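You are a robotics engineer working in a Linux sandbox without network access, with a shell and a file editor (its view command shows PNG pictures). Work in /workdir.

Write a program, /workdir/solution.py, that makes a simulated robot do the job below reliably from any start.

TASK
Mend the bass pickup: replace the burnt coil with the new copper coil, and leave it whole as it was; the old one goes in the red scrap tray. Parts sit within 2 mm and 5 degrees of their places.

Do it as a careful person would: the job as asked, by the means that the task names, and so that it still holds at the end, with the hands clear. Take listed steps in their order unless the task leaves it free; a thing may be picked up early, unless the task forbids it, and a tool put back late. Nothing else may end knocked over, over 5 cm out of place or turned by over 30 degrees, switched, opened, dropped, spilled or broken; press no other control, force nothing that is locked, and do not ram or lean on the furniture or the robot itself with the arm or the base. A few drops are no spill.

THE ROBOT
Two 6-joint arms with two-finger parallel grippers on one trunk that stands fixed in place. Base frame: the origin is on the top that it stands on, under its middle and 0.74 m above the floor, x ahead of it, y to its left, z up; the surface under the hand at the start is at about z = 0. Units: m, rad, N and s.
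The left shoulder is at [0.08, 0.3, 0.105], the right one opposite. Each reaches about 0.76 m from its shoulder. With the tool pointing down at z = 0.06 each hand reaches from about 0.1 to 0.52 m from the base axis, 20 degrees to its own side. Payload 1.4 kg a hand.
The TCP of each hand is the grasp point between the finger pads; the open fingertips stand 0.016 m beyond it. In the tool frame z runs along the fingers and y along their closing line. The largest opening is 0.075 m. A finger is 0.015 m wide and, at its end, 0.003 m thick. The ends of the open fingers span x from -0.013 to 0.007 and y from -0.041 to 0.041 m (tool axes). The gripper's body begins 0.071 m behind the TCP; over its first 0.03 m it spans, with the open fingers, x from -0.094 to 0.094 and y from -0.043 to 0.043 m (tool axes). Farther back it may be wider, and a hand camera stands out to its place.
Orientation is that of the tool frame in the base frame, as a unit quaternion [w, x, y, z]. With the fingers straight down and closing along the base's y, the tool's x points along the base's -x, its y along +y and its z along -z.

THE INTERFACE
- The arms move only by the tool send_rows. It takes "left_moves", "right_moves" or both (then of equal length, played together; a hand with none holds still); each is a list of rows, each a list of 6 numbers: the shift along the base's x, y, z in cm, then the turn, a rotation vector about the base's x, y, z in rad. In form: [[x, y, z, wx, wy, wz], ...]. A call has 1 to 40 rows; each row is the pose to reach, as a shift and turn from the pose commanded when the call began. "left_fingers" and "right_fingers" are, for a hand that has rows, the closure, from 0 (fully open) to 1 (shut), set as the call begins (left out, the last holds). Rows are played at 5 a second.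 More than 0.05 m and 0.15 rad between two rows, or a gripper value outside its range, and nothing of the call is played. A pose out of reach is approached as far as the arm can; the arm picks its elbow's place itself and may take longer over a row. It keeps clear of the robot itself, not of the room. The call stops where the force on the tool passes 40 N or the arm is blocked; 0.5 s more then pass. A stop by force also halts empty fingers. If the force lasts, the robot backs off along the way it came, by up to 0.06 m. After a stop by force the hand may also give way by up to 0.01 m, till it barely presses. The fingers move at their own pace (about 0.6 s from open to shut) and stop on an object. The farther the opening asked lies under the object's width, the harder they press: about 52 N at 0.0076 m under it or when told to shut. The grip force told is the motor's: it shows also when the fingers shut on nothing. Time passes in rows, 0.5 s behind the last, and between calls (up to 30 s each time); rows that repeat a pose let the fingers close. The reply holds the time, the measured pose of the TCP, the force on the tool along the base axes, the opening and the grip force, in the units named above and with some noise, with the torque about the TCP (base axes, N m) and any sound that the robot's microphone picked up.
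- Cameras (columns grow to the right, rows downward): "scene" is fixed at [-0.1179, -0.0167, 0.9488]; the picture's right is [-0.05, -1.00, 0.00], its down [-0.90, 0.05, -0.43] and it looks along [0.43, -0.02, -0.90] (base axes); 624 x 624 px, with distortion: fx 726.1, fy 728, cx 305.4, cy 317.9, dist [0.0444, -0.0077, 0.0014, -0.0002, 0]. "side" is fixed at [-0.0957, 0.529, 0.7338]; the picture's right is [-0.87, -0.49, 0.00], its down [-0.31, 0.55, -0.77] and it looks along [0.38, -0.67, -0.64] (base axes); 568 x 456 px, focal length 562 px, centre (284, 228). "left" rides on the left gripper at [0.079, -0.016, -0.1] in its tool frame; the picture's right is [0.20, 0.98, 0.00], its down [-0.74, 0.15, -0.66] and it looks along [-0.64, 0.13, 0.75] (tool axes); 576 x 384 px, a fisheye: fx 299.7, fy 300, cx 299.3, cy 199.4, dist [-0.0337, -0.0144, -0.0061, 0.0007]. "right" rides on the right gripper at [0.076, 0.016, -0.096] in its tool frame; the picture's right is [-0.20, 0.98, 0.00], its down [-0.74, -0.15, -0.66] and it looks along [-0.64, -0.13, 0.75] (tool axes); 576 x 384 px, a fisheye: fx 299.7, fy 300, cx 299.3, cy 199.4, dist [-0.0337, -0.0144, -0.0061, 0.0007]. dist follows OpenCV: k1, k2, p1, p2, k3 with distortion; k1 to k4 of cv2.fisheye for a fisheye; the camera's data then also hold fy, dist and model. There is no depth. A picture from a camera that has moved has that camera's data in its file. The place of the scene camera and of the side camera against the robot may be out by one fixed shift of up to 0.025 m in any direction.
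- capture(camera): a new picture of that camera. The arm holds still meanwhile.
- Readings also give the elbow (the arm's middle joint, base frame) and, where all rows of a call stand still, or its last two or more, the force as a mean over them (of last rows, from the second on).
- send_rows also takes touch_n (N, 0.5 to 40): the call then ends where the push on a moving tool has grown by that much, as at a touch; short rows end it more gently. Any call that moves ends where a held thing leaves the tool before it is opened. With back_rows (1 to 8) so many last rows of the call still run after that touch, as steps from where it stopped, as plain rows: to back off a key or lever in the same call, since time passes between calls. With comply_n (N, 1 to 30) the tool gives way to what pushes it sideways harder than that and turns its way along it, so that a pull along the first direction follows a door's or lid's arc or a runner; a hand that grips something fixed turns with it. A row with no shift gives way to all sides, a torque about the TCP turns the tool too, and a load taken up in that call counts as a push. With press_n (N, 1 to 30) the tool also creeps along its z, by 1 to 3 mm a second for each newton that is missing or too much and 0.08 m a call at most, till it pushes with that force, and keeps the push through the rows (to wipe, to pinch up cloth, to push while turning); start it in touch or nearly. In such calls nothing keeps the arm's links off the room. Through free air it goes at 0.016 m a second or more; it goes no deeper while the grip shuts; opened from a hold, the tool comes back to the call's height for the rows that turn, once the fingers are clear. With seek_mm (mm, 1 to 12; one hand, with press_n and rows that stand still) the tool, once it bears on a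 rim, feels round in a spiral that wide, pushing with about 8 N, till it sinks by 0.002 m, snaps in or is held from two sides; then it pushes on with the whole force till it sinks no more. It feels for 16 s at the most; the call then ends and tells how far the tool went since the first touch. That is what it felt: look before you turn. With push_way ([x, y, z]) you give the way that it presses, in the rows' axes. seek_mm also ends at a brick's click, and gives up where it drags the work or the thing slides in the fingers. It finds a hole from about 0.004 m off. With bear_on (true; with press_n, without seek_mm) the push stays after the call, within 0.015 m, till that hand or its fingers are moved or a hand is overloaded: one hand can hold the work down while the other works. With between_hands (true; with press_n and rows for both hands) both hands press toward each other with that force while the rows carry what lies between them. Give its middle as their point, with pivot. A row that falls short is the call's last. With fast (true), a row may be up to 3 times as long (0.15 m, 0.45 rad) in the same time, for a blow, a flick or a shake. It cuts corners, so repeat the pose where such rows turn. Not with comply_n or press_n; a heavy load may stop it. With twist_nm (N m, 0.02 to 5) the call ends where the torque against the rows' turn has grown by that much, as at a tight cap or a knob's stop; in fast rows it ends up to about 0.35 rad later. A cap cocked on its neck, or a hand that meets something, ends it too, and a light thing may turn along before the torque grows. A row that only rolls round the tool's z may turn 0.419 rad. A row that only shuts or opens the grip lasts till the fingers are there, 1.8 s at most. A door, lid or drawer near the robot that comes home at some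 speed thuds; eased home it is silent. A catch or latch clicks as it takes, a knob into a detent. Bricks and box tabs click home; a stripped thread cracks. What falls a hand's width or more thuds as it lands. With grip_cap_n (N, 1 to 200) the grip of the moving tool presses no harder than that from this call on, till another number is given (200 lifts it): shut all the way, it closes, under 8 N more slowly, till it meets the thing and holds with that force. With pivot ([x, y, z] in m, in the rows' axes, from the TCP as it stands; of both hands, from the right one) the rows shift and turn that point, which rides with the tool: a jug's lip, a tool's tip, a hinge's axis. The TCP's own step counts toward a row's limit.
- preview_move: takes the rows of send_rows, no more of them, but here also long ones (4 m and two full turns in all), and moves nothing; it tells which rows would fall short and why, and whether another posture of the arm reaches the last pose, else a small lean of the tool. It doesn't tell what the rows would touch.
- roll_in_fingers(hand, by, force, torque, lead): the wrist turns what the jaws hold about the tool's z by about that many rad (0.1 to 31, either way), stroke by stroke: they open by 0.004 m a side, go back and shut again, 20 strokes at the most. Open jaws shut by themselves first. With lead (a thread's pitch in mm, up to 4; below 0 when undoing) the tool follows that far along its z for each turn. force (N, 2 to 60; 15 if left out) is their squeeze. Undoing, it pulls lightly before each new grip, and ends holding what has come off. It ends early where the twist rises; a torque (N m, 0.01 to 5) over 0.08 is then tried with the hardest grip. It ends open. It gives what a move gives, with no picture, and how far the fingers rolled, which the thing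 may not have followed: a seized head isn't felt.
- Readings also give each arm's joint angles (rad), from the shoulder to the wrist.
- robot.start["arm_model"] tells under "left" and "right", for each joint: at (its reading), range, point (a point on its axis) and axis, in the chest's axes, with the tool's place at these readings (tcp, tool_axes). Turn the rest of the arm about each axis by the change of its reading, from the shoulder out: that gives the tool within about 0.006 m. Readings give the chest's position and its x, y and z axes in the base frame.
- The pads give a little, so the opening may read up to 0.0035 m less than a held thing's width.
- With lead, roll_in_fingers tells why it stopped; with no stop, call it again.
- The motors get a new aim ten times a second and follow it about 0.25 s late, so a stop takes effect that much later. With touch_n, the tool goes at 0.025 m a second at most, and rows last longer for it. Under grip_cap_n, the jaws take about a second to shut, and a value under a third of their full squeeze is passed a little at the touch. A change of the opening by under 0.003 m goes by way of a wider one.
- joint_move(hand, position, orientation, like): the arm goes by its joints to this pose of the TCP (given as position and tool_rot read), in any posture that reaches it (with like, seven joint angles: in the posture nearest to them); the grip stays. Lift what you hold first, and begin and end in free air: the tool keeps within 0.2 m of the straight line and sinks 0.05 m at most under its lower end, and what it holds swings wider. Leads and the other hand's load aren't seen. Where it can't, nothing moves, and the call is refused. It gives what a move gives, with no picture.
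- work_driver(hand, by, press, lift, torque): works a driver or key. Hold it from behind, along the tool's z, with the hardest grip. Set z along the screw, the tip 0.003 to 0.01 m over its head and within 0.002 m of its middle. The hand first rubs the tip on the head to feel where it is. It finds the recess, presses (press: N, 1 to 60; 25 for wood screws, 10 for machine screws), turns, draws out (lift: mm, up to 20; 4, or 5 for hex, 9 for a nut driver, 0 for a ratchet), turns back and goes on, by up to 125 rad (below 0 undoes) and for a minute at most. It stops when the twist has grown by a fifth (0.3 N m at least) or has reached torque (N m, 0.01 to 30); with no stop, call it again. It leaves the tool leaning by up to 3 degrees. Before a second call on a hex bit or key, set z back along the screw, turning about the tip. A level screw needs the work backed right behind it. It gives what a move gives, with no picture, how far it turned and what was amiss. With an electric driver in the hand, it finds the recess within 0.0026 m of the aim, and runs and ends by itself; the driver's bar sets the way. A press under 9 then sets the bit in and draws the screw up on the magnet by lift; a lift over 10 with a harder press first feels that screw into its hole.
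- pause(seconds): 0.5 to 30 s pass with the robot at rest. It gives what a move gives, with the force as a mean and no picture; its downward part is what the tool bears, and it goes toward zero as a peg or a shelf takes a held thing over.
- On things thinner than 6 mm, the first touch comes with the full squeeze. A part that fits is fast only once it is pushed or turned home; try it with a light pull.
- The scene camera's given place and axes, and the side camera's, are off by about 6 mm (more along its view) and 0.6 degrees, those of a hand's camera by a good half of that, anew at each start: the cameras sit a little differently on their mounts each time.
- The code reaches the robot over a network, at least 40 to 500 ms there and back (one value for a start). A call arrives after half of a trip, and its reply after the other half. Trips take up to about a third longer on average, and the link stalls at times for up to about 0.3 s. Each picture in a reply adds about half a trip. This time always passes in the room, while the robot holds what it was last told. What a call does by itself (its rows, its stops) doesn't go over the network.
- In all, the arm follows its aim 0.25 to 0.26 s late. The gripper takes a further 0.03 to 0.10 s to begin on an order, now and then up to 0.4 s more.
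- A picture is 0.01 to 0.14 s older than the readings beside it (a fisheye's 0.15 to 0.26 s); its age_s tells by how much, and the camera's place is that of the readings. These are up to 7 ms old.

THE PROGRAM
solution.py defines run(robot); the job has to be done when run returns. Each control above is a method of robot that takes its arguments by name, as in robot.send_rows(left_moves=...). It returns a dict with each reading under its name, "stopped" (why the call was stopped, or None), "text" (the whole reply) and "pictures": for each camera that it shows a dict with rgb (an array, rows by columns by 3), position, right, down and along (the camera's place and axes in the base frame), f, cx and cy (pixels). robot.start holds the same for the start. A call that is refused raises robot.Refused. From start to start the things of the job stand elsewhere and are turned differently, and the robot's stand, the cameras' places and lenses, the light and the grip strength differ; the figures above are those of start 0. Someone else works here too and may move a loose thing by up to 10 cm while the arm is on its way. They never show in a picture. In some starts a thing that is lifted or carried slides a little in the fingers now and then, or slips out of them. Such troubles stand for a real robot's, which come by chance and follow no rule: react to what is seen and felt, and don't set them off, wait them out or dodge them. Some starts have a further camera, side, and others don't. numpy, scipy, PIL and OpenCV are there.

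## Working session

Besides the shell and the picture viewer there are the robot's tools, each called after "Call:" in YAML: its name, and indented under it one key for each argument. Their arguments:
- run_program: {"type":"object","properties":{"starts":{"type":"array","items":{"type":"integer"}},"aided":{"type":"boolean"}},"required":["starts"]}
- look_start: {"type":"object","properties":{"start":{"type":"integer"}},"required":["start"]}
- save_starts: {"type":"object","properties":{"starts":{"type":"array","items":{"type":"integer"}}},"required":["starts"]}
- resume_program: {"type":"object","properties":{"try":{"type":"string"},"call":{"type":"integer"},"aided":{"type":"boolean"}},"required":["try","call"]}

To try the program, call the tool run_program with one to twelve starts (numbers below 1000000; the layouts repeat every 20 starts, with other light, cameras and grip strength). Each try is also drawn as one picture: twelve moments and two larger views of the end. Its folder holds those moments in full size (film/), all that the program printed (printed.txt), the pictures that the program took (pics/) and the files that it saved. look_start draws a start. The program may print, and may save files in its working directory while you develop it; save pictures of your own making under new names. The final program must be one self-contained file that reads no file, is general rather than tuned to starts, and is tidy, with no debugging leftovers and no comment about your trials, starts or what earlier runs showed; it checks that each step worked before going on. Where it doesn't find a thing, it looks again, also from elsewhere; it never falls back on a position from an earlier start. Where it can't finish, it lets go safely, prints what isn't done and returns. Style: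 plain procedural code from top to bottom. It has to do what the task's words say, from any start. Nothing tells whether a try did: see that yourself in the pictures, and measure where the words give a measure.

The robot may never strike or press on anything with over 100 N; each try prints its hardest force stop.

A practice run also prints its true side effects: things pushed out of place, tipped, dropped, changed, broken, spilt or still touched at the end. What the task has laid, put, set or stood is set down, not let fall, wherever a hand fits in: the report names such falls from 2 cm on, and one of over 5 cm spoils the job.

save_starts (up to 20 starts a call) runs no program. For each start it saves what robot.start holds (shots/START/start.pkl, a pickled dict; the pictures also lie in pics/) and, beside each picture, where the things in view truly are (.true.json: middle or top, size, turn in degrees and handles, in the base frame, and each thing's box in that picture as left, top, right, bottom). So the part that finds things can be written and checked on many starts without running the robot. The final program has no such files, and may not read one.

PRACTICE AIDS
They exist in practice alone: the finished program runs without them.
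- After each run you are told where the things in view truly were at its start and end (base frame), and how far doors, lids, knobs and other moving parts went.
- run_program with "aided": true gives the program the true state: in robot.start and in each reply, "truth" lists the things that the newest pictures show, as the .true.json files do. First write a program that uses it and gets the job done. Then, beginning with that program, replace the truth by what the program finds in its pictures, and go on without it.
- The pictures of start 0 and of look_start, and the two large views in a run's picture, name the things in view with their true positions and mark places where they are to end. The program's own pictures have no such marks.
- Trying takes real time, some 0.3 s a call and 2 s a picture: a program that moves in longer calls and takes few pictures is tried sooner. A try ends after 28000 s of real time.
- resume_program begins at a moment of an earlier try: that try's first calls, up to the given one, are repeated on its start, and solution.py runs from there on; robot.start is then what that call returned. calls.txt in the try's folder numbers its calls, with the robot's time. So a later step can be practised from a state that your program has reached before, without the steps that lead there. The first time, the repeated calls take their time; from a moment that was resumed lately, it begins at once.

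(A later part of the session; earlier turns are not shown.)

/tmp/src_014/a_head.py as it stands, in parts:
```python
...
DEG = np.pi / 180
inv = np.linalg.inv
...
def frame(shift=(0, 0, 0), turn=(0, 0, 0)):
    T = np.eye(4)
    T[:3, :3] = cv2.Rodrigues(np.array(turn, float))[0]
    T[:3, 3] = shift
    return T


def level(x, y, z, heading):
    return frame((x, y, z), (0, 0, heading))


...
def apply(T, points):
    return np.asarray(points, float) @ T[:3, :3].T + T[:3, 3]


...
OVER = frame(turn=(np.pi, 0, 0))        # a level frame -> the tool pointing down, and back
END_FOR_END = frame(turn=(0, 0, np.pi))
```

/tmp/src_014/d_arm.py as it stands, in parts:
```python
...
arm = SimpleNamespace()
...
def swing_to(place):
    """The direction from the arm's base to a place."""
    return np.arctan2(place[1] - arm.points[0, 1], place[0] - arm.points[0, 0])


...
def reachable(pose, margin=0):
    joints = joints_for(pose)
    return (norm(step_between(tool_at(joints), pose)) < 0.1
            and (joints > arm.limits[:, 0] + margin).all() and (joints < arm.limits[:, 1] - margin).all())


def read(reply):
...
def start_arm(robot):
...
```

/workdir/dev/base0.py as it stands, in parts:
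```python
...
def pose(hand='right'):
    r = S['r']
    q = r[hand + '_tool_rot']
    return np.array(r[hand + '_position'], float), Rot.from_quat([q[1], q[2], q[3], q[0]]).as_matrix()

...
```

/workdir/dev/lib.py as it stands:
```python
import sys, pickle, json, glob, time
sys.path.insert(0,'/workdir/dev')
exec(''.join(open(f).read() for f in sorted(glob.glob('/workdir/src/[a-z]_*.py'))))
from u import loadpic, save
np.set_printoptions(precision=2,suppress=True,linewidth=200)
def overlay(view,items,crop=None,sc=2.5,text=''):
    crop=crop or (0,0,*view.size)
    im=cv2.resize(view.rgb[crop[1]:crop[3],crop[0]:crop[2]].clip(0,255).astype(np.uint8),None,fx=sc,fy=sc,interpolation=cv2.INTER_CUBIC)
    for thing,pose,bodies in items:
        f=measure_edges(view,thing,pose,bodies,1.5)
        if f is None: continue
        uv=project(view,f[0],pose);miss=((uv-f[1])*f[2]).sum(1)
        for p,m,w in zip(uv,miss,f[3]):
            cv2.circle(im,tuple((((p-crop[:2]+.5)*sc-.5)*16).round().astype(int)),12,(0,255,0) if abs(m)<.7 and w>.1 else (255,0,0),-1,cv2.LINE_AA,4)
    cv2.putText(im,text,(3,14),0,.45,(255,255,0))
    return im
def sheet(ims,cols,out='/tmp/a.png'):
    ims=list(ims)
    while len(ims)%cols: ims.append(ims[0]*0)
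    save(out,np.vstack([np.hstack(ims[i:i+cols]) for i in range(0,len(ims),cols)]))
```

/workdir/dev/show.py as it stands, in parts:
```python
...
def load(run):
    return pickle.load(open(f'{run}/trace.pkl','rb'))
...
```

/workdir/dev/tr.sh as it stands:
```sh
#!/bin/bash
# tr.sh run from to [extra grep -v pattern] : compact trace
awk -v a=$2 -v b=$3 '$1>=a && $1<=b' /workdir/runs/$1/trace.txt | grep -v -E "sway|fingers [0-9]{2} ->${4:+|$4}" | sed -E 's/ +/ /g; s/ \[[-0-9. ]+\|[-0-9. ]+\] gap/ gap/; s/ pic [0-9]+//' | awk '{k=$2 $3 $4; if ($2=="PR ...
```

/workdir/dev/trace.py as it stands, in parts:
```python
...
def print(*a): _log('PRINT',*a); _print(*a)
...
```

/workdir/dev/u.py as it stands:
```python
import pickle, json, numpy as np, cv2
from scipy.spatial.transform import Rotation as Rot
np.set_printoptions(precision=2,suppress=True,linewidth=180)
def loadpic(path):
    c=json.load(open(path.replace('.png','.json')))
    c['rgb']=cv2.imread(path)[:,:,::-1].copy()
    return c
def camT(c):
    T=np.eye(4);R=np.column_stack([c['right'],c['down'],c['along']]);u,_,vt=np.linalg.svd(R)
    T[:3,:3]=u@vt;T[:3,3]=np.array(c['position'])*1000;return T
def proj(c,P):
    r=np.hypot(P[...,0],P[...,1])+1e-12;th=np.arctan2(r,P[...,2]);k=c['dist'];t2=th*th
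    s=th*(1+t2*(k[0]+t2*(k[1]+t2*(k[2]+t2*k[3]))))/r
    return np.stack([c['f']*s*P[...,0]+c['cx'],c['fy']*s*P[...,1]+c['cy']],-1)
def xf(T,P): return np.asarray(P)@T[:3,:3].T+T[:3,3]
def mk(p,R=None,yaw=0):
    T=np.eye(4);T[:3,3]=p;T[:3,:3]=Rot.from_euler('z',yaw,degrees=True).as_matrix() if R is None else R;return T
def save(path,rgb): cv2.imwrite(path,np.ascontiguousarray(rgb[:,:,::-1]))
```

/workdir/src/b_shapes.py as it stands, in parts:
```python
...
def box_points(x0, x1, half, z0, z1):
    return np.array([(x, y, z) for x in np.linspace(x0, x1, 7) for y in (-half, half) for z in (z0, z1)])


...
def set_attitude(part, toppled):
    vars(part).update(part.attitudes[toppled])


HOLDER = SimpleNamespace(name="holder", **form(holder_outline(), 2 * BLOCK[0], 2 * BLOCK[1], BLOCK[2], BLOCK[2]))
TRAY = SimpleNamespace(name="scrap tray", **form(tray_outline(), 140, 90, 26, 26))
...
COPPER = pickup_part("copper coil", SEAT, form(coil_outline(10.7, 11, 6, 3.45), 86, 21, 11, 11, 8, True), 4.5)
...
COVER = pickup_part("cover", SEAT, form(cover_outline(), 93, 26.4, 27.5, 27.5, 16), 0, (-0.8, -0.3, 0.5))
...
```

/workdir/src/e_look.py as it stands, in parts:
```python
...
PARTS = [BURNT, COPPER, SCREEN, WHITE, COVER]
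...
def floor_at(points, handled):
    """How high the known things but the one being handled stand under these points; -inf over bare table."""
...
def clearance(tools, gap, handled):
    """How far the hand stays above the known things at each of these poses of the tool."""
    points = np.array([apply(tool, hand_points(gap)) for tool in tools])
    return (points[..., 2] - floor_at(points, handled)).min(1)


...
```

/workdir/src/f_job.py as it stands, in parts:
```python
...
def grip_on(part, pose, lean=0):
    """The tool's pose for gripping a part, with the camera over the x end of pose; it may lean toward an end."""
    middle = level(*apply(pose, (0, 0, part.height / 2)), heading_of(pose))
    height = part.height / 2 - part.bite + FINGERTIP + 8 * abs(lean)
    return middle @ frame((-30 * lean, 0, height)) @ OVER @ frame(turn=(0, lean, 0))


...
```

Call:
run_program:
  starts: [14,15,18,9,12,13,16,17,19]
  aided: true

```text
start 14: the program ran to its end; ended at 286 s after 108 calls; force stops 0; side effects: none; picture: runs/015_start14/film.png
truly, at the start (base frame, m): copper coil middle [0.217, 0.049, 0.006], turned -112.0 degrees; blue pickup cover middle [0.269, -0.115, 0.039], turned -90.0 degrees; scrap top [0.284, -0.275, 0.004], turned 0.0 degrees; valve shield middle [0.379, 0.275, 0.03], turned -90.0 degrees; valve shield middle [0.439, 0.275, 0.03], turned -90.0 degrees; valve shield middle [0.379, 0.219, 0.03], turned -90.0 degrees; green pilot jewel middle [0.319, 0.275, 0.009], turned -90.0 degrees; valve shield middle [0.379, 0.163, 0.03], turned -90.0 degrees; red scrap tray middle [0.284, -0.275, 0.013], turned 0.0 degrees; pointer knob middle [0.259, 0.275, 0.008], turned -100.0 degrees; red fuse cap middle [0.319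, 0.163, 0.01], turned -90.0 degrees; pointer knob middle [0.259, 0.219, 0.008], turned -145.0 degrees; red patch plug middle [0.31, -0.422, 0.007], turned -90.0 degrees; pickup leaflet middle [0.509, -0.124, 0.133], turned -92.0 degrees; pointer knob middle [0.259, 0.163, 0.008], turned -60.0 degrees; pointer knob middle [0.199, 0.275, 0.008], turned -70.0 degrees
truly, at the end (base frame, m): copper coil middle [0.217, 0.049, 0.006], turned -112.0 degrees; steel screen middle [0.269, -0.115, 0.04], turned -90.0 degrees; white taped coil middle [0.269, -0.115, 0.044], turned -90.0 degrees; blue pickup cover middle [0.201, -0.127, 0.014], turned -101.0 degrees; burnt coil middle [0.269, -0.115, 0.031], turned -90.0 degrees; scrap top [0.284, -0.275, 0.004], turned 0.0 degrees; valve shield middle [0.379, 0.275, 0.03], turned -90.0 degrees; valve shield middle [0.439, 0.275, 0.03], turned -90.0 degrees; valve shield middle [0.379, 0.219, 0.03], turned -90.0 degrees; green pilot jewel middle [0.319, 0.275, 0.009], turned -90.0 degrees; valve shield middle [0.379, 0.163, 0.03], turned -90.0 degrees; pointer knob middle [0.259, 0.275, 0.008], turned -100.0 degrees; red scrap tray middle [0.284, -0.275, 0.013], turned 0.0 degrees; red fuse cap middle [0.319, 0.163, 0.01], turned -90.0 degrees; pointer knob middle [0.259, 0.219, 0.008], turned -145.0 degrees; pickup leaflet middle [0.509, -0.124, 0.133], turned -92.0 degrees
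Stopped: the cover was not found. Not done: lift off the cover, lift off the white coil, lift off the steel screen, lay the burnt coil in the scrap tray, fit the copper coil, fit the steel screen, fit the white coil, fit the cover.

start 15: the program ran to its end; ended at 810 s after 375 calls; force stops 0; side effects: none; picture: runs/015_start15/film.png
truly, at the start (base frame, m): copper coil middle [0.394, -0.101, 0.006], turned -54.0 degrees; white taped coil middle [0.269, -0.115, 0.044], turned -90.0 degrees; blue pickup cover middle [0.269, -0.115, 0.039], turned -90.0 degrees; scrap top [0.284, -0.275, 0.004], turned 0.0 degrees; valve shield middle [0.379, 0.275, 0.03], turned -90.0 degrees; valve shield middle [0.439, 0.275, 0.03], turned -90.0 degrees; valve shield middle [0.379, 0.219, 0.03], turned -90.0 degrees; green pilot jewel middle [0.319, 0.275, 0.009], turned -90.0 degrees; valve shield middle [0.379, 0.163, 0.03], turned -90.0 degrees; red scrap tray middle [0.284, -0.275, 0.013], turned 0.0 degrees; pointer knob middle [0.259, 0.275, 0.008], turned -100.0 degrees; red fuse cap middle [0.319, 0.163, 0.01], turned -90.0 degrees; pointer knob middle [0.259, 0.219, 0.008], turned -145.0 degrees; red patch plug middle [0.31, -0.422, 0.007], turned -90.0 degrees; pointer knob middle [0.259, 0.163, 0.008], turned -60.0 degrees; pointer knob middle [0.199, 0.275, 0.008], turned -70.0 degrees
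truly, at the end (base frame, m): copper coil middle [0.269, -0.115, 0.03], turned -90.0 degrees; white taped coil middle [0.269, -0.115, 0.044], turned -90.0 degrees; blue pickup cover middle [0.269, -0.115, 0.039], turned -90.0 degrees; burnt coil middle [0.284, -0.275, 0.01], turned 179.0 degrees; scrap top [0.284, -0.275, 0.004], turned 0.0 degrees; valve shield middle [0.379, 0.275, 0.03], turned -90.0 degrees; valve shield middle [0.439, 0.275, 0.03], turned -90.0 degrees; valve shield middle [0.379, 0.219, 0.03], turned -90.0 degrees; green pilot jewel middle [0.319, 0.275, 0.009], turned -90.0 degrees; valve shield middle [0.379, 0.163, 0.03], turned -90.0 degrees; pointer knob middle [0.259, 0.275, 0.008], turned -100.0 degrees; red scrap tray middle [0.284, -0.275, 0.013], turned 0.0 degrees; red fuse cap middle [0.319, 0.163, 0.01], turned -90.0 degrees; pointer knob middle [0.259, 0.219, 0.008], turned -145.0 degrees; red patch plug middle [0.31, -0.422, 0.007], turned -90.0 degrees; pointer knob middle [0.259, 0.163, 0.008], turned -60.0 degrees
The burnt coil is not in the fingers.
The burnt coil is not in the fingers.
The pickup is mended and the burnt coil is in the scrap tray.

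start 18: the program ran to its end; ended at 177 s after 100 calls; force stops 0; side effects: none; picture: runs/015_start18/film.png
truly, at the start (base frame, m): copper coil middle [0.127, 0.014, 0.006], turned -128.0 degrees; white taped coil middle [0.269, -0.115, 0.044], turned -90.0 degrees; blue pickup cover middle [0.269, -0.115, 0.039], turned -90.0 degrees; scrap top [0.284, -0.275, 0.004], turned 0.0 degrees; valve shield middle [0.379, 0.275, 0.03], turned -90.0 degrees; valve shield middle [0.439, 0.275, 0.03], turned -90.0 degrees; valve shield middle [0.379, 0.219, 0.03], turned -90.0 degrees; green pilot jewel middle [0.319, 0.275, 0.009], turned -90.0 degrees; valve shield middle [0.379, 0.163, 0.03], turned -90.0 degrees; red scrap tray middle [0.284, -0.275, 0.013], turned 0.0 degrees; pointer knob middle [0.259, 0.275, 0.008], turned -100.0 degrees; red fuse cap middle [0.319, 0.163, 0.01], turned -90.0 degrees; pointer knob middle [0.259, 0.219, 0.008], turned -145.0 degrees; red patch plug middle [0.31, -0.422, 0.007], turned -90.0 degrees; pointer knob middle [0.259, 0.163, 0.008], turned -60.0 degrees; pointer knob middle [0.199, 0.275, 0.008], turned -70.0 degrees
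truly, at the end (base frame, m): copper coil middle [0.127, 0.014, 0.006], turned -128.0 degrees; steel screen middle [0.269, -0.115, 0.04], turned -90.0 degrees; white taped coil middle [0.269, -0.114, 0.044], turned -90.0 degrees; blue pickup cover middle [0.19, -0.116, 0.014], turned -91.0 degrees; burnt coil middle [0.269, -0.115, 0.031], turned -90.0 degrees; scrap top [0.284, -0.275, 0.004], turned 0.0 degrees; valve shield middle [0.379, 0.275, 0.03], turned -90.0 degrees; valve shield middle [0.439, 0.275, 0.03], turned -90.0 degrees; valve shield middle [0.379, 0.219, 0.03], turned -90.0 degrees; green pilot jewel middle [0.319, 0.275, 0.009], turned -90.0 degrees; valve shield middle [0.379, 0.163, 0.03], turned -90.0 degrees; pointer knob middle [0.259, 0.275, 0.008], turned -100.0 degrees; red fuse cap middle [0.319, 0.163, 0.01], turned -90.0 degrees; pointer knob middle [0.259, 0.219, 0.008], turned -145.0 degrees; red scrap tray middle [0.284, -0.275, 0.013], turned 0.0 degrees; pointer knob middle [0.259, 0.163, 0.008], turned -60.0 degrees
Stopped: there is no room for the cover. Not done: lift off the cover, lift off the white coil, lift off the steel screen, lay the burnt coil in the scrap tray, fit the copper coil, fit the steel screen, fit the white coil, fit the cover.

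start 9: the program ran to its end; ended at 405 s after 198 calls; force stops 0; side effects: none; picture: runs/015_start9/film.png
truly, at the start (base frame, m): copper coil middle [0.15, 0.074, 0.006], turned -14.0 degrees; blue pickup cover middle [0.269, -0.115, 0.039], turned -90.0 degrees; scrap top [0.284, -0.275, 0.004], turned 0.0 degrees; valve shield middle [0.379, 0.275, 0.03], turned -90.0 degrees; valve shield middle [0.439, 0.275, 0.03], turned -90.0 degrees; valve shield middle [0.379, 0.219, 0.03], turned -90.0 degrees; green pilot jewel middle [0.319, 0.275, 0.009], turned -90.0 degrees; valve shield middle [0.379, 0.163, 0.03], turned -90.0 degrees; red scrap tray middle [0.284, -0.275, 0.013], turned 0.0 degrees; pointer knob middle [0.259, 0.275, 0.008], turned -100.0 degrees; red fuse cap middle [0.319, 0.163, 0.01], turned -90.0 degrees; pointer knob middle [0.259, 0.219, 0.008], turned -145.0 degrees; red patch plug middle [0.31, -0.422, 0.007], turned -90.0 degrees; pointer knob middle [0.259, 0.163, 0.008], turned -60.0 degrees; pointer knob middle [0.199, 0.275, 0.008], turned -70.0 degrees; red patch plug middle [0.31, -0.464, 0.007], turned -90.0 degrees
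truly, at the end (base frame, m): copper coil middle [0.269, -0.115, 0.03], turned -90.0 degrees; blue pickup cover middle [0.269, -0.115, 0.039], turned -90.0 degrees; burnt coil middle [0.282, -0.276, 0.01], turned 180.0 degrees; scrap top [0.284, -0.275, 0.004], turned 0.0 degrees; valve shield middle [0.379, 0.275, 0.03], turned -90.0 degrees; valve shield middle [0.439, 0.275, 0.03], turned -90.0 degrees; valve shield middle [0.379, 0.219, 0.03], turned -90.0 degrees; green pilot jewel middle [0.319, 0.275, 0.009], turned -90.0 degrees; valve shield middle [0.379, 0.163, 0.03], turned -90.0 degrees; pointer knob middle [0.259, 0.275, 0.008], turned -100.0 degrees; red fuse cap middle [0.319, 0.163, 0.01], turned -90.0 degrees; red scrap tray middle [0.284, -0.275, 0.013], turned 0.0 degrees; pointer knob middle [0.259, 0.219, 0.008], turned -145.0 degrees; red patch plug middle [0.31, -0.422, 0.007], turned -90.0 degrees; pointer knob middle [0.259, 0.163, 0.008], turned -60.0 degrees; pointer knob middle [0.199, 0.275, 0.008], turned -70.0 degrees
The pickup is mended and the burnt coil is in the scrap tray.

start 12: the program ran to its end; ended at 429 s after 198 calls; force stops 0; side effects: none; picture: runs/015_start12/film.png
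truly, at the start (base frame, m): copper coil middle [0.188, -0.081, 0.006], turned -163.0 degrees; white taped coil middle [0.319, -0.115, 0.044], turned -90.0 degrees; blue pickup cover middle [0.319, -0.115, 0.039], turned -90.0 degrees; scrap top [0.334, -0.275, 0.004], turned 0.0 degrees; valve shield middle [0.429, 0.219, 0.03], turned -90.0 degrees; valve shield middle [0.429, 0.163, 0.03], turned -90.0 degrees; valve shield middle [0.429, 0.275, 0.03], turned -90.0 degrees; red scrap tray middle [0.334, -0.275, 0.013], turned 0.0 degrees; red fuse cap middle [0.369, 0.163, 0.01], turned -90.0 degrees; green pilot jewel middle [0.369, 0.275, 0.009], turned -90.0 degrees; pointer knob middle [0.309, 0.219, 0.008], turned -145.0 degrees; valve shield middle [0.489, 0.275, 0.03], turned -90.0 degrees; pointer knob middle [0.309, 0.163, 0.008], turned -60.0 degrees; pointer knob middle [0.309, 0.275, 0.008], turned -100.0 degrees; red patch plug middle [0.36, -0.422, 0.007], turned -90.0 degrees; pointer knob middle [0.249, 0.219, 0.008], turned -125.0 degrees
truly, at the end (base frame, m): copper coil middle [0.319, -0.115, 0.031], turned -90.0 degrees; white taped coil middle [0.319, -0.115, 0.044], turned -90.0 degrees; blue pickup cover middle [0.319, -0.115, 0.039], turned -90.0 degrees; burnt coil middle [0.333, -0.275, 0.01], turned 180.0 degrees; scrap top [0.334, -0.275, 0.004], turned 0.0 degrees; valve shield middle [0.429, 0.219, 0.03], turned -90.0 degrees; valve shield middle [0.429, 0.163, 0.03], turned -90.0 degrees; valve shield middle [0.429, 0.275, 0.03], turned -90.0 degrees; red fuse cap middle [0.369, 0.163, 0.01], turned -90.0 degrees; green pilot jewel middle [0.369, 0.275, 0.009], turned -90.0 degrees; pointer knob middle [0.309, 0.219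, 0.008], turned -145.0 degrees; valve shield middle [0.489, 0.275, 0.03], turned -90.0 degrees; red scrap tray middle [0.334, -0.275, 0.013], turned 0.0 degrees; pointer knob middle [0.309, 0.163, 0.008], turned -60.0 degrees; pointer knob middle [0.309, 0.275, 0.008], turned -100.0 degrees; pointer knob middle [0.249, 0.219, 0.008], turned -125.0 degrees
The pickup is mended and the burnt coil is in the scrap tray.

start 13: the program ran to its end; ended at 449 s after 222 calls; force stops 0; side effects: none; picture: runs/015_start13/film.png
truly, at the start (base frame, m): copper coil middle [0.156, -0.081, 0.006], turned 130.0 degrees; blue pickup cover middle [0.269, -0.115, 0.039], turned -90.0 degrees; scrap top [0.284, -0.275, 0.004], turned 0.0 degrees; valve shield middle [0.379, 0.275, 0.03], turned -90.0 degrees; valve shield middle [0.439, 0.275, 0.03], turned -90.0 degrees; valve shield middle [0.379, 0.219, 0.03], turned -90.0 degrees; green pilot jewel middle [0.319, 0.275, 0.009], turned -90.0 degrees; valve shield middle [0.379, 0.163, 0.03], turned -90.0 degrees; red scrap tray middle [0.284, -0.275, 0.013], turned 0.0 degrees; pointer knob middle [0.259, 0.275, 0.008], turned -100.0 degrees; red fuse cap middle [0.319, 0.163, 0.01], turned -90.0 degrees; pointer knob middle [0.259, 0.219, 0.008], turned -145.0 degrees; red patch plug middle [0.31, -0.422, 0.007], turned -90.0 degrees; pointer knob middle [0.259, 0.163, 0.008], turned -60.0 degrees; pointer knob middle [0.199, 0.275, 0.008], turned -70.0 degrees; red patch plug middle [0.31, -0.464, 0.007], turned -90.0 degrees
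truly, at the end (base frame, m): copper coil middle [0.269, -0.115, 0.03], turned -90.0 degrees; white taped coil middle [0.269, -0.115, 0.044], turned -90.0 degrees; blue pickup cover middle [0.269, -0.115, 0.039], turned -90.0 degrees; burnt coil middle [0.283, -0.275, 0.01], turned 179.0 degrees; scrap top [0.284, -0.275, 0.004], turned 0.0 degrees; valve shield middle [0.379, 0.275, 0.03], turned -90.0 degrees; valve shield middle [0.439, 0.275, 0.03], turned -90.0 degrees; valve shield middle [0.379, 0.219, 0.03], turned -90.0 degrees; green pilot jewel middle [0.319, 0.275, 0.009], turned -90.0 degrees; valve shield middle [0.379, 0.163, 0.03], turned -90.0 degrees; pointer knob middle [0.259, 0.275, 0.008], turned -100.0 degrees; red scrap tray middle [0.284, -0.275, 0.013], turned 0.0 degrees; red fuse cap middle [0.319, 0.163, 0.01], turned -90.0 degrees; pointer knob middle [0.259, 0.219, 0.008], turned -145.0 degrees; red patch plug middle [0.31, -0.422, 0.007], turned -90.0 degrees; pointer knob middle [0.259, 0.163, 0.008], turned -60.0 degrees
The pickup is mended and the burnt coil is in the scrap tray.

start 16: the program ran to its end; ended at 450 s after 218 calls; force stops 0; side effects: none; picture: runs/015_start16/film.png
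truly, at the start (base frame, m): copper coil middle [0.148, -0.08, 0.006], turned -112.0 degrees; white taped coil middle [0.319, -0.165, 0.044], turned -90.0 degrees; blue pickup cover middle [0.319, -0.165, 0.039], turned -90.0 degrees; scrap top [0.334, -0.325, 0.004], turned 0.0 degrees; valve shield middle [0.429, 0.225, 0.03], turned -90.0 degrees; red scrap tray middle [0.334, -0.325, 0.013], turned 0.0 degrees; green pilot jewel middle [0.369, 0.225, 0.009], turned -90.0 degrees; valve shield middle [0.489, 0.225, 0.03], turned -90.0 degrees; valve shield middle [0.429, 0.169, 0.03], turned -90.0 degrees; pointer knob middle [0.309, 0.225, 0.008], turned -100.0 degrees; amplifier chassis middle [0.334, 0.45, 0.063], turned -90.0 degrees; pointer knob middle [0.309, 0.169, 0.008], turned -145.0 degrees; pointer knob middle [0.249, 0.225, 0.008], turned -70.0 degrees; valve shield middle [0.429, 0.113, 0.03], turned -90.0 degrees; red patch plug middle [0.36, -0.472, 0.007], turned -90.0 degrees; red fuse cap middle [0.369, 0.113, 0.01], turned -90.0 degrees
truly, at the end (base frame, m): copper coil middle [0.319, -0.165, 0.031], turned -90.0 degrees; white taped coil middle [0.319, -0.165, 0.044], turned -90.0 degrees; blue pickup cover middle [0.319, -0.165, 0.039], turned -90.0 degrees; burnt coil middle [0.332, -0.327, 0.01], turned 179.0 degrees; scrap top [0.334, -0.325, 0.004], turned 0.0 degrees; valve shield middle [0.429, 0.225, 0.03], turned -90.0 degrees; green pilot jewel middle [0.369, 0.225, 0.009], turned -90.0 degrees; red scrap tray middle [0.334, -0.325, 0.013], turned 0.0 degrees; valve shield middle [0.489, 0.225, 0.03], turned -90.0 degrees; valve shield middle [0.429, 0.169, 0.03], turned -90.0 degrees; pointer knob middle [0.309, 0.225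, 0.008], turned -100.0 degrees; amplifier chassis middle [0.334, 0.45, 0.063], turned -90.0 degrees; pointer knob middle [0.309, 0.169, 0.008], turned -145.0 degrees; pointer knob middle [0.249, 0.225, 0.008], turned -70.0 degrees; valve shield middle [0.429, 0.113, 0.03], turned -90.0 degrees; red fuse cap middle [0.369, 0.113, 0.01], turned -90.0 degrees
The pickup is mended and the burnt coil is in the scrap tray.

start 17: the program ran to its end; ended at 372 s after 197 calls; force stops 0; side effects: none; picture: runs/015_start17/film.png
truly, at the start (base frame, m): copper coil middle [0.204, 0.038, 0.006], turned -77.0 degrees; white taped coil middle [0.269, -0.115, 0.044], turned -90.0 degrees; blue pickup cover middle [0.269, -0.115, 0.039], turned -90.0 degrees; scrap top [0.284, -0.275, 0.004], turned 0.0 degrees; valve shield middle [0.379, 0.275, 0.03], turned -90.0 degrees; valve shield middle [0.439, 0.275, 0.03], turned -90.0 degrees; valve shield middle [0.379, 0.219, 0.03], turned -90.0 degrees; green pilot jewel middle [0.319, 0.275, 0.009], turned -90.0 degrees; valve shield middle [0.379, 0.163, 0.03], turned -90.0 degrees; red scrap tray middle [0.284, -0.275, 0.013], turned 0.0 degrees; pointer knob middle [0.259, 0.275, 0.008], turned -100.0 degrees; red fuse cap middle [0.319, 0.163, 0.01], turned -90.0 degrees; pointer knob middle [0.259, 0.219, 0.008], turned -145.0 degrees; red patch plug middle [0.31, -0.422, 0.007], turned -90.0 degrees; pointer knob middle [0.259, 0.163, 0.008], turned -60.0 degrees; pointer knob middle [0.199, 0.275, 0.008], turned -70.0 degrees
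truly, at the end (base frame, m): copper coil middle [0.269, -0.115, 0.03], turned -90.0 degrees; white taped coil middle [0.269, -0.115, 0.044], turned -90.0 degrees; blue pickup cover middle [0.269, -0.115, 0.039], turned -90.0 degrees; burnt coil middle [0.282, -0.275, 0.01], turned 179.0 degrees; scrap top [0.284, -0.275, 0.004], turned 0.0 degrees; valve shield middle [0.379, 0.275, 0.03], turned -90.0 degrees; valve shield middle [0.439, 0.275, 0.03], turned -90.0 degrees; valve shield middle [0.379, 0.219, 0.03], turned -90.0 degrees; green pilot jewel middle [0.319, 0.275, 0.009], turned -90.0 degrees; valve shield middle [0.379, 0.163, 0.03], turned -90.0 degrees; pointer knob middle [0.259, 0.275, 0.008], turned -100.0 degrees; red scrap tray middle [0.284, -0.275, 0.013], turned 0.0 degrees; red fuse cap middle [0.319, 0.163, 0.01], turned -90.0 degrees; pointer knob middle [0.259, 0.219, 0.008], turned -145.0 degrees; red patch plug middle [0.31, -0.422, 0.007], turned -90.0 degrees; pointer knob middle [0.259, 0.163, 0.008], turned -60.0 degrees
The pickup is mended and the burnt coil is in the scrap tray.

start 19: the program ran to its end; ended at 474 s after 202 calls; force stops 0; side effects: none; picture: runs/015_start19/film.png
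truly, at the start (base frame, m): copper coil middle [0.217, -0.125, 0.006], turned 109.0 degrees; white taped coil middle [0.319, -0.115, 0.044], turned -90.0 degrees; blue pickup cover middle [0.319, -0.115, 0.039], turned -90.0 degrees; scrap top [0.334, -0.275, 0.004], turned 0.0 degrees; valve shield middle [0.429, 0.219, 0.03], turned -90.0 degrees; valve shield middle [0.429, 0.275, 0.03], turned -90.0 degrees; valve shield middle [0.429, 0.163, 0.03], turned -90.0 degrees; red fuse cap middle [0.369, 0.163, 0.01], turned -90.0 degrees; green pilot jewel middle [0.369, 0.275, 0.009], turned -90.0 degrees; red scrap tray middle [0.334, -0.275, 0.013], turned 0.0 degrees; pointer knob middle [0.309, 0.219, 0.008], turned -145.0 degrees; valve shield middle [0.489, 0.275, 0.03], turned -90.0 degrees; pointer knob middle [0.309, 0.275, 0.008], turned -100.0 degrees; pointer knob middle [0.309, 0.163, 0.008], turned -60.0 degrees; red patch plug middle [0.36, -0.422, 0.007], turned -90.0 degrees; pointer knob middle [0.249, 0.219, 0.008], turned -125.0 degrees
truly, at the end (base frame, m): copper coil middle [0.319, -0.115, 0.03], turned -90.0 degrees; white taped coil middle [0.319, -0.115, 0.044], turned -90.0 degrees; blue pickup cover middle [0.319, -0.115, 0.039], turned -90.0 degrees; burnt coil middle [0.332, -0.275, 0.01], turned 180.0 degrees; scrap top [0.334, -0.275, 0.004], turned 0.0 degrees; valve shield middle [0.429, 0.219, 0.03], turned -90.0 degrees; valve shield middle [0.429, 0.275, 0.03], turned -90.0 degrees; valve shield middle [0.429, 0.163, 0.03], turned -90.0 degrees; red fuse cap middle [0.369, 0.163, 0.01], turned -90.0 degrees; green pilot jewel middle [0.369, 0.275, 0.009], turned -90.0 degrees; pointer knob middle [0.309, 0.219, 0.008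], turned -145.0 degrees; valve shield middle [0.489, 0.275, 0.03], turned -90.0 degrees; pointer knob middle [0.309, 0.275, 0.008], turned -100.0 degrees; pointer knob middle [0.309, 0.163, 0.008], turned -60.0 degrees; red scrap tray middle [0.334, -0.275, 0.013], turned 0.0 degrees; pointer knob middle [0.249, 0.219, 0.008], turned -125.0 degrees
The pickup is mended and the burnt coil is in the scrap tray.
```

```bash
cd /workdir; dev/tr.sh 015_start14 30 110 "mount|see holder" | head -90
```

```text
 30 move (273.3 -118.1 84.9 h-90.5 t0.0) gap 26.0 t 70
 31 see cover (274.2 -115.8 58.1 h-90.4 t0.6) rel[-2.27 0.81 58.19 | -0.2 0.6 0.1] grip[-2.29 -0.05 -25.82 | -0.1 0.6 0.1] true [270, -113, 72] -90.0 
 31 > park view
 31 > set_down (350.8 -130.6 0.0 h-90.4 t0.0)
 31 INJECT cover (0, -110, 22) (55, 0, 0)
 32 TEXT ["right hand out of reach, approached as far as the arm can: row 13 (row 13: the arm would meet the robot's body; short by 0.005 m and 0.035 
 33 TEXT ["right hand out of reach, approached as far as the arm can: row 4 (row 4: the arm would meet the robot's body; short by 0.008 m and 0.052 ra
 33 move (142.2 -119.0 36.8 h-91.0 t55.1) gap 26.0 t 76
 35 move (153.5 -115.6 114.7 h-93.7 t49.8) gap 40.0 t 78
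 36 fingers 0 -> 0.0
 36 < set_down False
 37 > locate cover
 38 see cover None 17/11 true [201, -127, 14] -101.0 180
 39 move (171.6 -140.4 95.0 h-92.9 t0.0) gap 46.8 t 87
 40 see cover None 5/0 true [201, -127, 14] -101.0 180
 40 see cover (205.1 -128.1 -2.5 h77.4 t0.1) 45/67 20/64 17/61 true [201, -127, 14] -101.0 180
 40 see cover* (203.5 -128.1 -0.8 h78.5 t0.2) 57/69 23/64 21/50 true [201, -127, 14] -101.0 180
 40 see cover (204.4 -127.7 -3.0 h78.6 t0.2) 46/67 39/70 40/68 true [201, -127, 14] -101.0 180
 40 see cover* (202.8 -126.4 -3.3 h79.7 t6.2) 59/67 58/67 46/76 true [201, -127, 14] -101.0 180
 41 move (191.2 -132.5 95.0 h-42.9 t0.0) gap 46.8 t 94
 42 see cover None 23/0 true [201, -127, 14] -101.0 180
 42 see cover (205.0 -127.0 -5.5 h78.9 t0.9) 45/77 25/66 18/77 true [201, -127, 14] -101.0 180
 42 see cover* (206.0 -127.7 -0.6 h78.7 t0.0) 59/78 26/74 24/67 true [201, -127, 14] -101.0 180
 42 see cover (205.9 -125.7 -7.9 h78.5 t2.5) 59/78 54/77 47/78 true [201, -127, 14] -101.0 180
 42 see cover* (226.6 -139.9 41.4 h89.5 t35.5) 65/82 64/78 62/80 true [201, -127, 14] -101.0 180
 43 move (152.9 -130.5 95.0 h-142.9 t0.0) gap 46.8 t 105
 44 see cover None 23/36 true [201, -127, 14] -101.0 180
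 44 see cover (201.3 -131.2 0.0 h78.6 t0.2) 31/97 30/100 26/88 true [201, -127, 14] -101.0 180
 44 see cover* (205.6 -129.0 -3.3 h79.8 t0.1) 59/100 24/88 12/100 true [201, -127, 14] -101.0 180
 44 see cover (204.3 -128.1 -5.7 h81.2 t9.1) 58/100 53/100 41/100 true [201, -127, 14] -101.0 180
 44 see cover* (207.7 -128.6 -4.9 h79.5 t4.3) 86/100 86/100 85/100 true [201, -127, 14] -101.0 180
 44 > find cover
 45 see cover (470.6 -280.8 -10.3 h84.9 t0.2) 38/81 33/70 29/51 true [201, -127, 14] -101.0 180
 46 move (170.0 -230.0 140.0 h-147.5 t0.0) gap 46.8 t 114
 47 see cover (203.3 -128.2 -6.0 h79.3 t1.5) 64/85 34/75 21/82 true [201, -127, 14] -101.0 180
 48 move (198.6 -152.7 115.0 h-100.7 t0.0) gap 46.8 t 119
 49 see cover None 49/42 23/40 25/36 true [201, -127, 14] -101.0 180
 50 see cover None 38/75 36/69 38/53 true [201, -127, 14] -101.0 180
 51 move (330.0 -330.0 140.0 h173.7 t0.0) gap 46.8 t 126
 52 see cover (470.9 -277.0 -3.0 h86.7 t0.1) 49/100 37/98 25/64 true [201, -127, 14] -101.0 180
 53 see cover (213.4 -145.3 -20.0 h79.1 t0.4) 66/84 35/70 40/55 true [201, -127, 14] -101.0 180
 54 move (208.7 -169.8 115.0 h-100.9 t0.0) gap 46.8 t 136
 55 see cover None 56/35 39/40 37/26 true [201, -127, 14] -101.0 180
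 56 move (380.0 -170.0 140.0 h-157.9 t0.0) gap 46.8 t 140
 57 see cover (460.0 -260.9 7.2 h88.7 t0.6) 37/96 41/81 27/71 true [201, -127, 14] -101.0 180
 58 see cover (213.7 -145.5 -21.4 h79.2 t0.5) 69/81 33/71 49/0 true [201, -127, 14] -101.0 180
 59 move (209.0 -170.1 115.0 h-100.8 t0.0) gap 46.8 t 148
 60 see cover None 52/35 36/39 41/26 true [201, -127, 14] -101.0 180
 61 move (330.0 -10.0 140.0 h-133.0 t0.0) gap 46.8 t 153
 62 see cover (516.5 -141.7 13.3 h50.0 t0.8) 55/93 34/63 19/85 true [201, -127, 14] -101.0 180
 63 see cover (213.4 -145.2 -20.3 h79.1 t0.4) 66/83 45/69 50/0 true [201, -127, 14] -101.0 180
 64 move (208.7 -169.8 115.0 h-100.9 t0.0) gap 46.8 t 162
 65 see cover None 55/35 39/40 39/30 true [201, -127, 14] -101.0 180
 66 move (190.0 30.0 140.0 h-111.5 t0.0) gap 46.8 t 167
 67 see cover None 32/0 58/0 30/0 true [201, -127, 14] -101.0 180
 68 see cover (211.8 -144.5 -19.3 h70.3 t0.0) 52/80 41/76 39/70 true [201, -127, 14] -101.0 180
 69 move (203.4 -168.0 115.0 h-109.7 t0.0) gap 46.8 t 175
 70 see cover None 51/41 29/34 23/39 true [201, -127, 14] -101.0 180
 71 move (230.0 -400.0 140.0 h149.5 t0.0) gap 46.8 t 183
 72 see cover None 37/0 34/0 35/0 true [201, -127, 14] -101.0 180
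 73 see cover (213.4 -145.2 -20.1 h79.2 t0.5) 68/80 39/75 34/69 true [201, -127, 14] -101.0 180
 74 move (208.7 -169.8 115.0 h-100.8 t0.0) gap 46.8 t 193
 75 see cover None 56/36 38/40 34/31 true [201, -127, 14] -101.0 180
 75 < find False
 75 > find cover
 76 see cover* (479.0 -282.1 -28.6 h87.8 t0.6) 73/46 36/67 33/52 true [201, -127, 14] -101.0 180
 77 move (170.0 -230.0 140.0 h-147.5 t0.0) gap 46.8 t 200
 78 see cover* (204.6 -130.8 -3.3 h78.9 t0.5) 76/88 54/79 35/64 true [201, -127, 14] -101.0 180
 79 move (199.8 -155.4 115.0 h-101.1 t0.0) gap 46.8 t 205
 80 see cover* None 61/39 41/33 15/45 true [201, -127, 14] -101.0 180
 81 see cover* (478.9 -282.0 -28.4 h87.8 t0.6) 74/46 36/67 22/52 true [201, -127, 14] -101.0 180
 82 move (330.0 -330.0 140.0 h173.7 t0.0) gap 46.8 t 212
 83 see cover* (476.0 -243.9 1.3 h88.0 t0.1) 42/82 44/77 32/59 true [201, -127, 14] -101.0 180
 84 see cover* (212.5 -144.6 -15.0 h79.6 t0.7) 76/90 74/46 36/65 true [201, -127, 14] -101.0 180
 85 move (208.0 -169.2 115.0 h-100.4 t0.0) gap 46.8 t 222
 86 see cover* None 60/35 22/48 19/45 true [201, -127, 14] -101.0 180
 87 move (380.0 -170.0 140.0 h-157.9 t0.0) gap 46.8 t 226
 88 see cover* (469.5 -264.5 1.3 h87.7 t0.0) 42/91 30/79 31/64 true [201, -127, 14] -101.0 180
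 89 see cover* (212.8 -144.7 -16.2 h79.3 t0.7) 76/87 36/66 75/0 true [201, -127, 14] -101.0 180
 90 move (208.1 -169.3 115.0 h-100.7 t0.0) gap 46.8 t 234
 91 see cover* None 60/35 24/46 18/43 true [201, -127, 14] -101.0 180
 92 move (330.0 -10.0 140.0 h-133.0 t0.0) gap 46.8 t 239
 93 see cover* (498.7 -135.3 26.4 h48.3 t0.1) 53/87 34/59 8/89 true [201, -127, 14] -101.0 180
 94 see cover* (213.0 -145.1 -17.8 h79.3 t0.6) 75/89 65/46 74/0 true [201, -127, 14] -101.0 180
 95 move (208.4 -169.6 115.0 h-100.7 t0.0) gap 46.8 t 248
 96 see cover* None 63/36 23/46 19/43 true [201, -127, 14] -101.0 180
 97 move (190.0 30.0 140.0 h-111.5 t0.0) gap 46.8 t 253
 98 see cover* None 0/0 36/0 19/0 true [201, -127, 14] -101.0 180
 99 see cover* (209.9 -142.4 -10.5 h70.0 t0.1) 49/80 74/45 36/68 true [201, -127, 14] -101.0 180
100 move (201.3 -165.9 115.0 h-110.0 t0.0) gap 46.8 t 262
```

```bash
cd /workdir && dev/tr.sh 015_start18 30 110 "mount|see holder" | head -70
```

```text
 30 move (256.2 -120.2 86.5 h-91.4 t0.0) gap 25.9 t 70
 31 see cover (255.6 -119.7 56.2 h-91.0 t0.3) rel[-0.53 -0.61 56.72 | -0.3 -0.1 0.4] grip[-0.67 0.05 -28.14 | -0.0 0.0 0.2] true [269, -115, 70] -90.0
 31 > park view
 31 > set_down (176.2 -117.8 0.0 h-91.0 t0.0)
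 31 INJECT cover (0, 40, 35) (0, 0, 0)
 32 move (296.1 -121.8 62.6 h-91.6 t0.2) gap 25.9 t 73
 34 move (296.5 -122.8 77.7 h-91.5 t0.1) gap 41.0 t 75
 35 fingers 0 -> 0.0
 35 < set_down False
 36 > locate cover
 37 see cover None 59/0 true [368, -117, 14] -91.0 180
 37 see cover None 10/0 true [368, -117, 14] -91.0 180
 38 move (295.6 -147.5 95.0 h-91.2 t0.0) gap 46.4 t 82
 39 see cover None 19/0 true [368, -117, 14] -91.0 180
 39 see cover (356.5 -124.6 -0.0 h87.7 t0.0) 41/99 18/99 15/81 true [368, -117, 14] -91.0 180
 39 see cover* (354.1 -124.3 -0.1 h88.2 t0.1) 54/83 34/86 26/74 true [368, -117, 14] -91.0 180
 39 see cover (352.2 -141.3 2.9 h83.2 t10.0) 42/90 34/83 27/97 true [368, -117, 14] -91.0 180
 39 see cover* (356.4 -123.9 -3.2 h87.4 t2.9) 94/86 94/84 60/93 true [368, -117, 14] -91.0 180
 39 > stand_up cover
 39 > top_direction cover
 40 move (331.4 -122.8 88.0 h177.4 t0.0) gap 46.4 t 90
 41 see cover* (354.5 -123.2 -1.1 h87.6 t5.4) 90/100 90/100 90/100 true [368, -117, 14] -91.0 180
 41 < top_direction [ 0.99 -0.04 0.09]
 41 > take cover
 42 > choose_grip cover
 43 < choose_grip (array([[ -0.04, 1. , -0.04, 356
 44 move (355.9 -123.5 59.2 h-92.6 t0.0) gap 46.4 t 97
 45 see cover* (355.5 -119.9 -6.2 h88.1 t2.8) 81/89 true [368, -117, 14] -91.0 180
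 46 move (355.0 -119.5 42.2 h-91.9 t0.0) gap 46.4 t 99
 47 move (355.0 -119.5 25.6 h-91.9 t0.0) gap 46.4 t 100
 49 fingers 0 -> 25.9
 50 move (355.0 -119.5 72.9 h-91.9 t0.0) gap 25.9 t 109
 51 see cover* (354.8 -120.0 36.9 h88.2 t1.6) grip[0.92 0.90 -31.64 | -0.1 -1.2 -0.0] true [368, -116, 55] -91.0 179
 51 > park view roll_upright
 51 > roll_upright view
 52 PREVIEW row 7, 8, 9 (row 7: the arm would meet the robot's body; short by 0.024 m and 0.105 rad; no clear pos
 53 PREVIEW row 8 (row 8: the arm would meet the robot's body; short by 0.006 m and 0.0 rad; no clear posture rea
 54 < roll_upright False
 55 move (258.1 -10.7 85.0 h-91.3 t0.0) gap 25.9 t 114
 56 > roll_upright view
 57 PREVIEW row 5, 6, 7, 8 (row 5: the arm would meet the robot's body; short by 0.006 m and 0.052 rad; no clear 
 57 < roll_upright False
 58 move (175.6 -118.8 85.0 h-91.3 t0.0) gap 25.9 t 122
 59 > roll_upright view
 60 PREVIEW row 4, 5, 6, 7 (row 4: the arm would meet the robot's body; short by 0.004 m and 0.052 rad; no clear 
 60 < roll_upright False
 61 move (335.6 -122.5 85.0 h-91.3 t0.0) gap 25.9 t 131
 62 > roll_upright view
 63 PREVIEW row 9 (row 9: the arm would meet the robot's body; short by 0.019 m and 0.0 rad; no clear posture rea
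 65 PREVIEW row 8, 9, 10 (row 8: the arm would meet the robot's body; short by 0.023 m and 0.105 rad; no clear po
 66 PREVIEW row 6, 7, 8 (row 6: the arm would meet the robot's body; short by 0.014 m and 0.105 rad; no clear pos
 66 < roll_upright False
 67 move (253.1 -230.6 85.0 h-91.3 t0.0) gap 25.9 t 136
 68 > roll_upright view
 69 PREVIEW row 5, 6, 7, 8 (row 5: the arm would meet the robot's body; short by 0.004 m and 0.035 rad; no clear 
 71 PREVIEW row 6, 7, 8, 9 (row 6: the arm would meet the robot's body; short by 0.016 m and 0.14 rad; no clear p
 72 PREVIEW row 7, 8, 9, 10 (row 7: the arm would meet the robot's body; short by 0.007 m and 0.07 rad; no clear 
 73 PREVIEW row 6, 7, 8, 9 (row 6: the arm would meet the robot's body; short by 0.016 m and 0.122 rad; no clear 
 74 PREVIEW row 7, 8, 9, 10 (row 7: the arm would meet the robot's body; short by 0.009 m and 0.07 rad; no clear 
 81 PREVIEW row 6, 7, 8 (row 6: the arm would meet the robot's body; short by 0.024 m and 0.227 rad; no clear pos
 86 PREVIEW row 7, 8, 9 (row 7: the arm would meet the robot's body; short by 0.035 m and 0.279 rad; no clear pos
 87 PREVIEW row 6, 7, 8 (row 6: the arm would meet the robot's body; short by 0.039 m and 0.314 rad; no clear pos
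 87 < roll_upright False
 88 move (178.1 -8.9 85.0 h-91.3 t0.0) gap 25.9 t 148
 89 > roll_upright view
 89 < roll_upright False
 90 move (255.6 -120.7 85.0 h-91.3 t0.0) gap 25.9 t 160
 91 PRINT Stopped: there is no room for the cover. Not done: lift off the cover, lift off the white coil, lift off the steel screen, lay the burnt coi
 91 > withdraw (398.7 -292.9 144.5 h179.5 t0.9)
 92 > park view
```

```bash
cd /workdir && for r in runs/015_start{9,12,13,16,17,19,15}; do echo $r $(grep -c -E "STOPPED" $r/trace.txt) $(grep -E "STOPPED|TEXT|PRINT" $r/trace.txt | cut -c1-110 | head -5 | tr '\n' '|'); done
cat > /tmp/m.py <<'EOF'
exec(open('/workdir/dev/lib.py').read())
st=pickle.load(open('/workdir/shots/18/start.pkl','rb'))
start_arm(SimpleNamespace(start=st))
print(arm.limits, arm.points, arm.axes, arm.tcp[:3,3], arm.zero, sep='\n')
EOF
python3 /tmp/m.py
```

```text
runs/015_start9 0 196 PRINT The pickup is mended and the burnt coil is in the scrap tray.|
runs/015_start12 0 196 PRINT The pickup is mended and the burnt coil is in the scrap tray.|
runs/015_start13 0 220 PRINT The pickup is mended and the burnt coil is in the scrap tray.|
runs/015_start16 0 216 PRINT The pickup is mended and the burnt coil is in the scrap tray.|
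runs/015_start17 0 195 PRINT The pickup is mended and the burnt coil is in the scrap tray.|
runs/015_start19 0 200 PRINT The pickup is mended and the burnt coil is in the scrap tray.|
runs/015_start15 0 180 PRINT The burnt coil is not in the fingers.|192 PRINT The burnt coil is not in the fingers.|373 PRINT The pickup is mended and the burnt coil is in the scrap tray.|
[[-2.54  2.98]
 [-1.5   2.02]
 [ 0.07  3.01]
 [-1.5   1.5 ]
 [ 0.07  3.07]
 [-2.02  2.02]]
[[  60.  -300.   -40.9]
 [  80.  -299.8    0. ]
 [ 192.7 -298.5  238.8]
 [ 444.1 -295.7  259.5]
 [ 483.1 -295.3  185.2]
 [ 443.4 -295.2  150.2]]
[[ 0.    0.    1.  ]
 [-0.01  1.    0.  ]
 [-0.01  1.    0.  ]
 [-0.01  1.    0.  ]
 [-1.   -0.01  0.01]
 [-0.01  0.01 -1.  ]]
[ 398.5 -293.1   19.5]
[0.01 0.44 1.29 1.42 1.56 0.02]
```

```bash
cd /workdir && cat > /tmp/m.py <<'EOF'
exec(open('/workdir/dev/lib.py').read())
st=pickle.load(open('/workdir/shots/18/start.pkl','rb'))
start_arm(SimpleNamespace(start=st)); arm.held=None
hx,hy=map(int,sys.argv[1:3])
HOLDER.pose=level(hx,hy,0,-90*DEG);TRAY.pose=level(hx+15,hy-160,0,0)
for p in PARTS: p.pose=HOLDER.pose@frame((0,0,p.seat))
COPPER.pose=level(600,600,0,0)
part=COVER;set_attitude(part,True)
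angle=float(sys.argv[3])*DEG
tilted = frame((0, 0, part.width / 2 * np.sin(angle)), (angle, 0, 0))
xs=np.arange(100,460,20);ys=np.arange(140,-380,-20)
out=[]
for sense in (0,1):
    grip=inv(grip_on(part,np.eye(4)))@(END_FOR_END if sense else np.eye(4))
    print('sense',sense)
    for x in xs[::-1]:
        line=''
        for y in ys:
            ok=[]
            if floor_at(np.array([[x+a,y+b,0] for a in(-35,0,35) for b in (-35,0,35)],float),part).max()>0 or x>hx+140 or np.hypot(x,y)<150 or np.hypot(x-60,y+300)<190: line+='   #   ';continue
            if not reachable(level(x,y,55,swing_to((x,y))+np.pi)@OVER): line+='   r   ';continue
            for t in range(-180,180,20):
                spot=level(x,y,0,swing_to((x,y))+(t-90)*DEG)
                if floor_at(apply(spot,box_points(-52,52,30,0,1)),part).max()>0: continue
                goal=spot@tilted@inv(grip)
                if abs(t)<=120 and clearance([goal],37,part)[0]>5 and reachable(goal): ok.append(t); out.append((sense,x,y,t))
            line+=('%3d:%-3d'%(min(ok)//10,max(ok)//10) if ok else '   .   ')
        print('%3d'%x,line.replace('   ',' ').replace('  ',' ') if 0 else line[:7*16])
    print('   ',''.join('%5d  '%y for y in ys[:16]))
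pickle.dump(out,open('/tmp/cands.pkl','wb'))
EOF
time python3 /tmp/m.py 269 -115 63
```

```text
sense 0
440    #      #      #      #      #      #      #      #      #      #      #      #      #      #      #      #   
420    #      #      #      #      #      #      #      #      #      #      #      #      #      #      #      #   
400    r      r      r      r      r      r      r      r      .      .      .      .      .      .      .      .   
380    r      r      r      r      r      r      r      .      .      .      .      .      .      .      .      .   
360    r      r      r      r      r      r    -6:-6    .      .      .      .      .      .      .      .      .   
340    r      r      r      r      r    -6:-6  -6:-6    #      #      #      #      #      #      #      #      #   
320    r      r      r      r      r    -6:-4  -8:-6    #      #      #      #      #      #      #      #      #   
300    r      r      r      r    -6:-4  -8:-4  -6:-6    #      #      #      #      #      #      #      #      #   
280    r      r      r    -6:-4  -6:-4  -8:-4    .      #      #      #      #      #      #      #      #      #   
260    r      r      r    -6:-4  -8:-4  -8:-4    .      #      #      #      #      #      #      #      #      #   
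240    r      r    -6:2   -6:-2  -8:-2  -8:-2  -4:-4    #      #      #      #      #      #      #      #      #   
220    r      r    -6:2   -8:-2  -8:-2  -8:-2  -4:-4    #      #      #      #      #      #      #      #      #   
200    r    -6:2   -6:2   -8:-2  -8:-2  -8:-2  -8:-2    #      #      #      #      #      #      #      #      #   
180    r    -6:2   -6:2   -8:2   -8:-2  -8:0   -8:-2  -8:-2  -8:-4  -8:-4  -8:-4  -8:-4  -8:-4  -8:-4  -8:-4    #   
160    r    -6:2   -8:2   -8:2   -8:0   -8:0   -8:-2  -8:-2  -8:-2  -8:-2  -8:-2  -8:-4  -8:-4  -8:-2    #      #   
140    r    -6:2   -8:2   -8:2   -8:0     #      #      #      #      #    -8:-4  -8:-4  -8:-2  -8:-2    #      #   
120    r    -6:2   -8:2     #      #      #      #      #      #      #      #      #    -8:-2    #      #      #   
100  -6:2   -6:2     #      #      #      #      #      #      #      #      #      #      #      #      #      #   
      140    120    100     80     60     40     20      0    -20    -40    -60    -80   -100   -120   -140   -160  
sense 1
440    #      #      #      #      #      #      #      #      #      #      #      #      #      #      #      #   
420    #      #      #      #      #      #      #      #      #      #      #      #      #      #      #      #   
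400    r      r      r      r      r      r      r      r     6:6    6:6    6:8    6:8    6:6     .      .      .   
380    r      r      r      r      r      r      r     6:6    6:6    8:8    8:8     .     6:6     .      .      .   
360    r      r      r      r      r      r      .      .     8:8     .      .      .      .      .      .      .   
340    r      r      r      r      r      .      .      #      #      #      #      #      #      #      #      #   
320    r      r      r      r      r      .      .      #      #      #      #      #      #      #      #      #   
300    r      r      r      r      .     8:8     .      #      #      #      #      #      #      #      #      #   
280    r      r      r      .      .      .      .      #      #      #      #      #      #      #      #      #   
260    r      r      r      .      .      .      .      #      #      #      #      #      #      #      #      #   
240    r      r    -2:4   -2:-2  -2:-2  -2:-2    .      #      #      #      #      #      #      #      #      #   
220    r      r    -2:6   -2:-2  -2:-2  -2:-2    .      #      #      #      #      #      #      #      #      #   
200    r    -2:6   -2:6   -2:4   -2:-2  -2:-2    .      #      #      #      #      #      #      #      #      #   
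180    r    -2:6   -2:6   -2:6   -2:-2  -2:0     .      .      .      .      .      .      .      .      .      #   
160    r    -2:6   -2:8   -2:8   -2:6   -2:0     .      .      .      .      .      .      .      .      #      #   
140    r    -2:6   -2:8   -2:8   -2:8     #      #      #      #      #      .      .     2:2  -10:-10   #      #   
120    r    -2:6   -2:8     #      #      #      #      #      #      #      #      #     2:2     #      #      #   
100  -2:6   -2:6     #      #      #      #      #      #      #      #      #      #      #      #      #      #   
      140    120    100     80     60     40     20      0    -20    -40    -60    -80   -100   -120   -140   -160  
real	0m21.404s
user	0m21.334s
sys	0m0.187s
```

```bash
cd /workdir && python3 dev/show.py 015_start14 2 2.2 150,60,460,290 40:cover 42:cover 44:cover 80:cover
```

```text
(no output)
```

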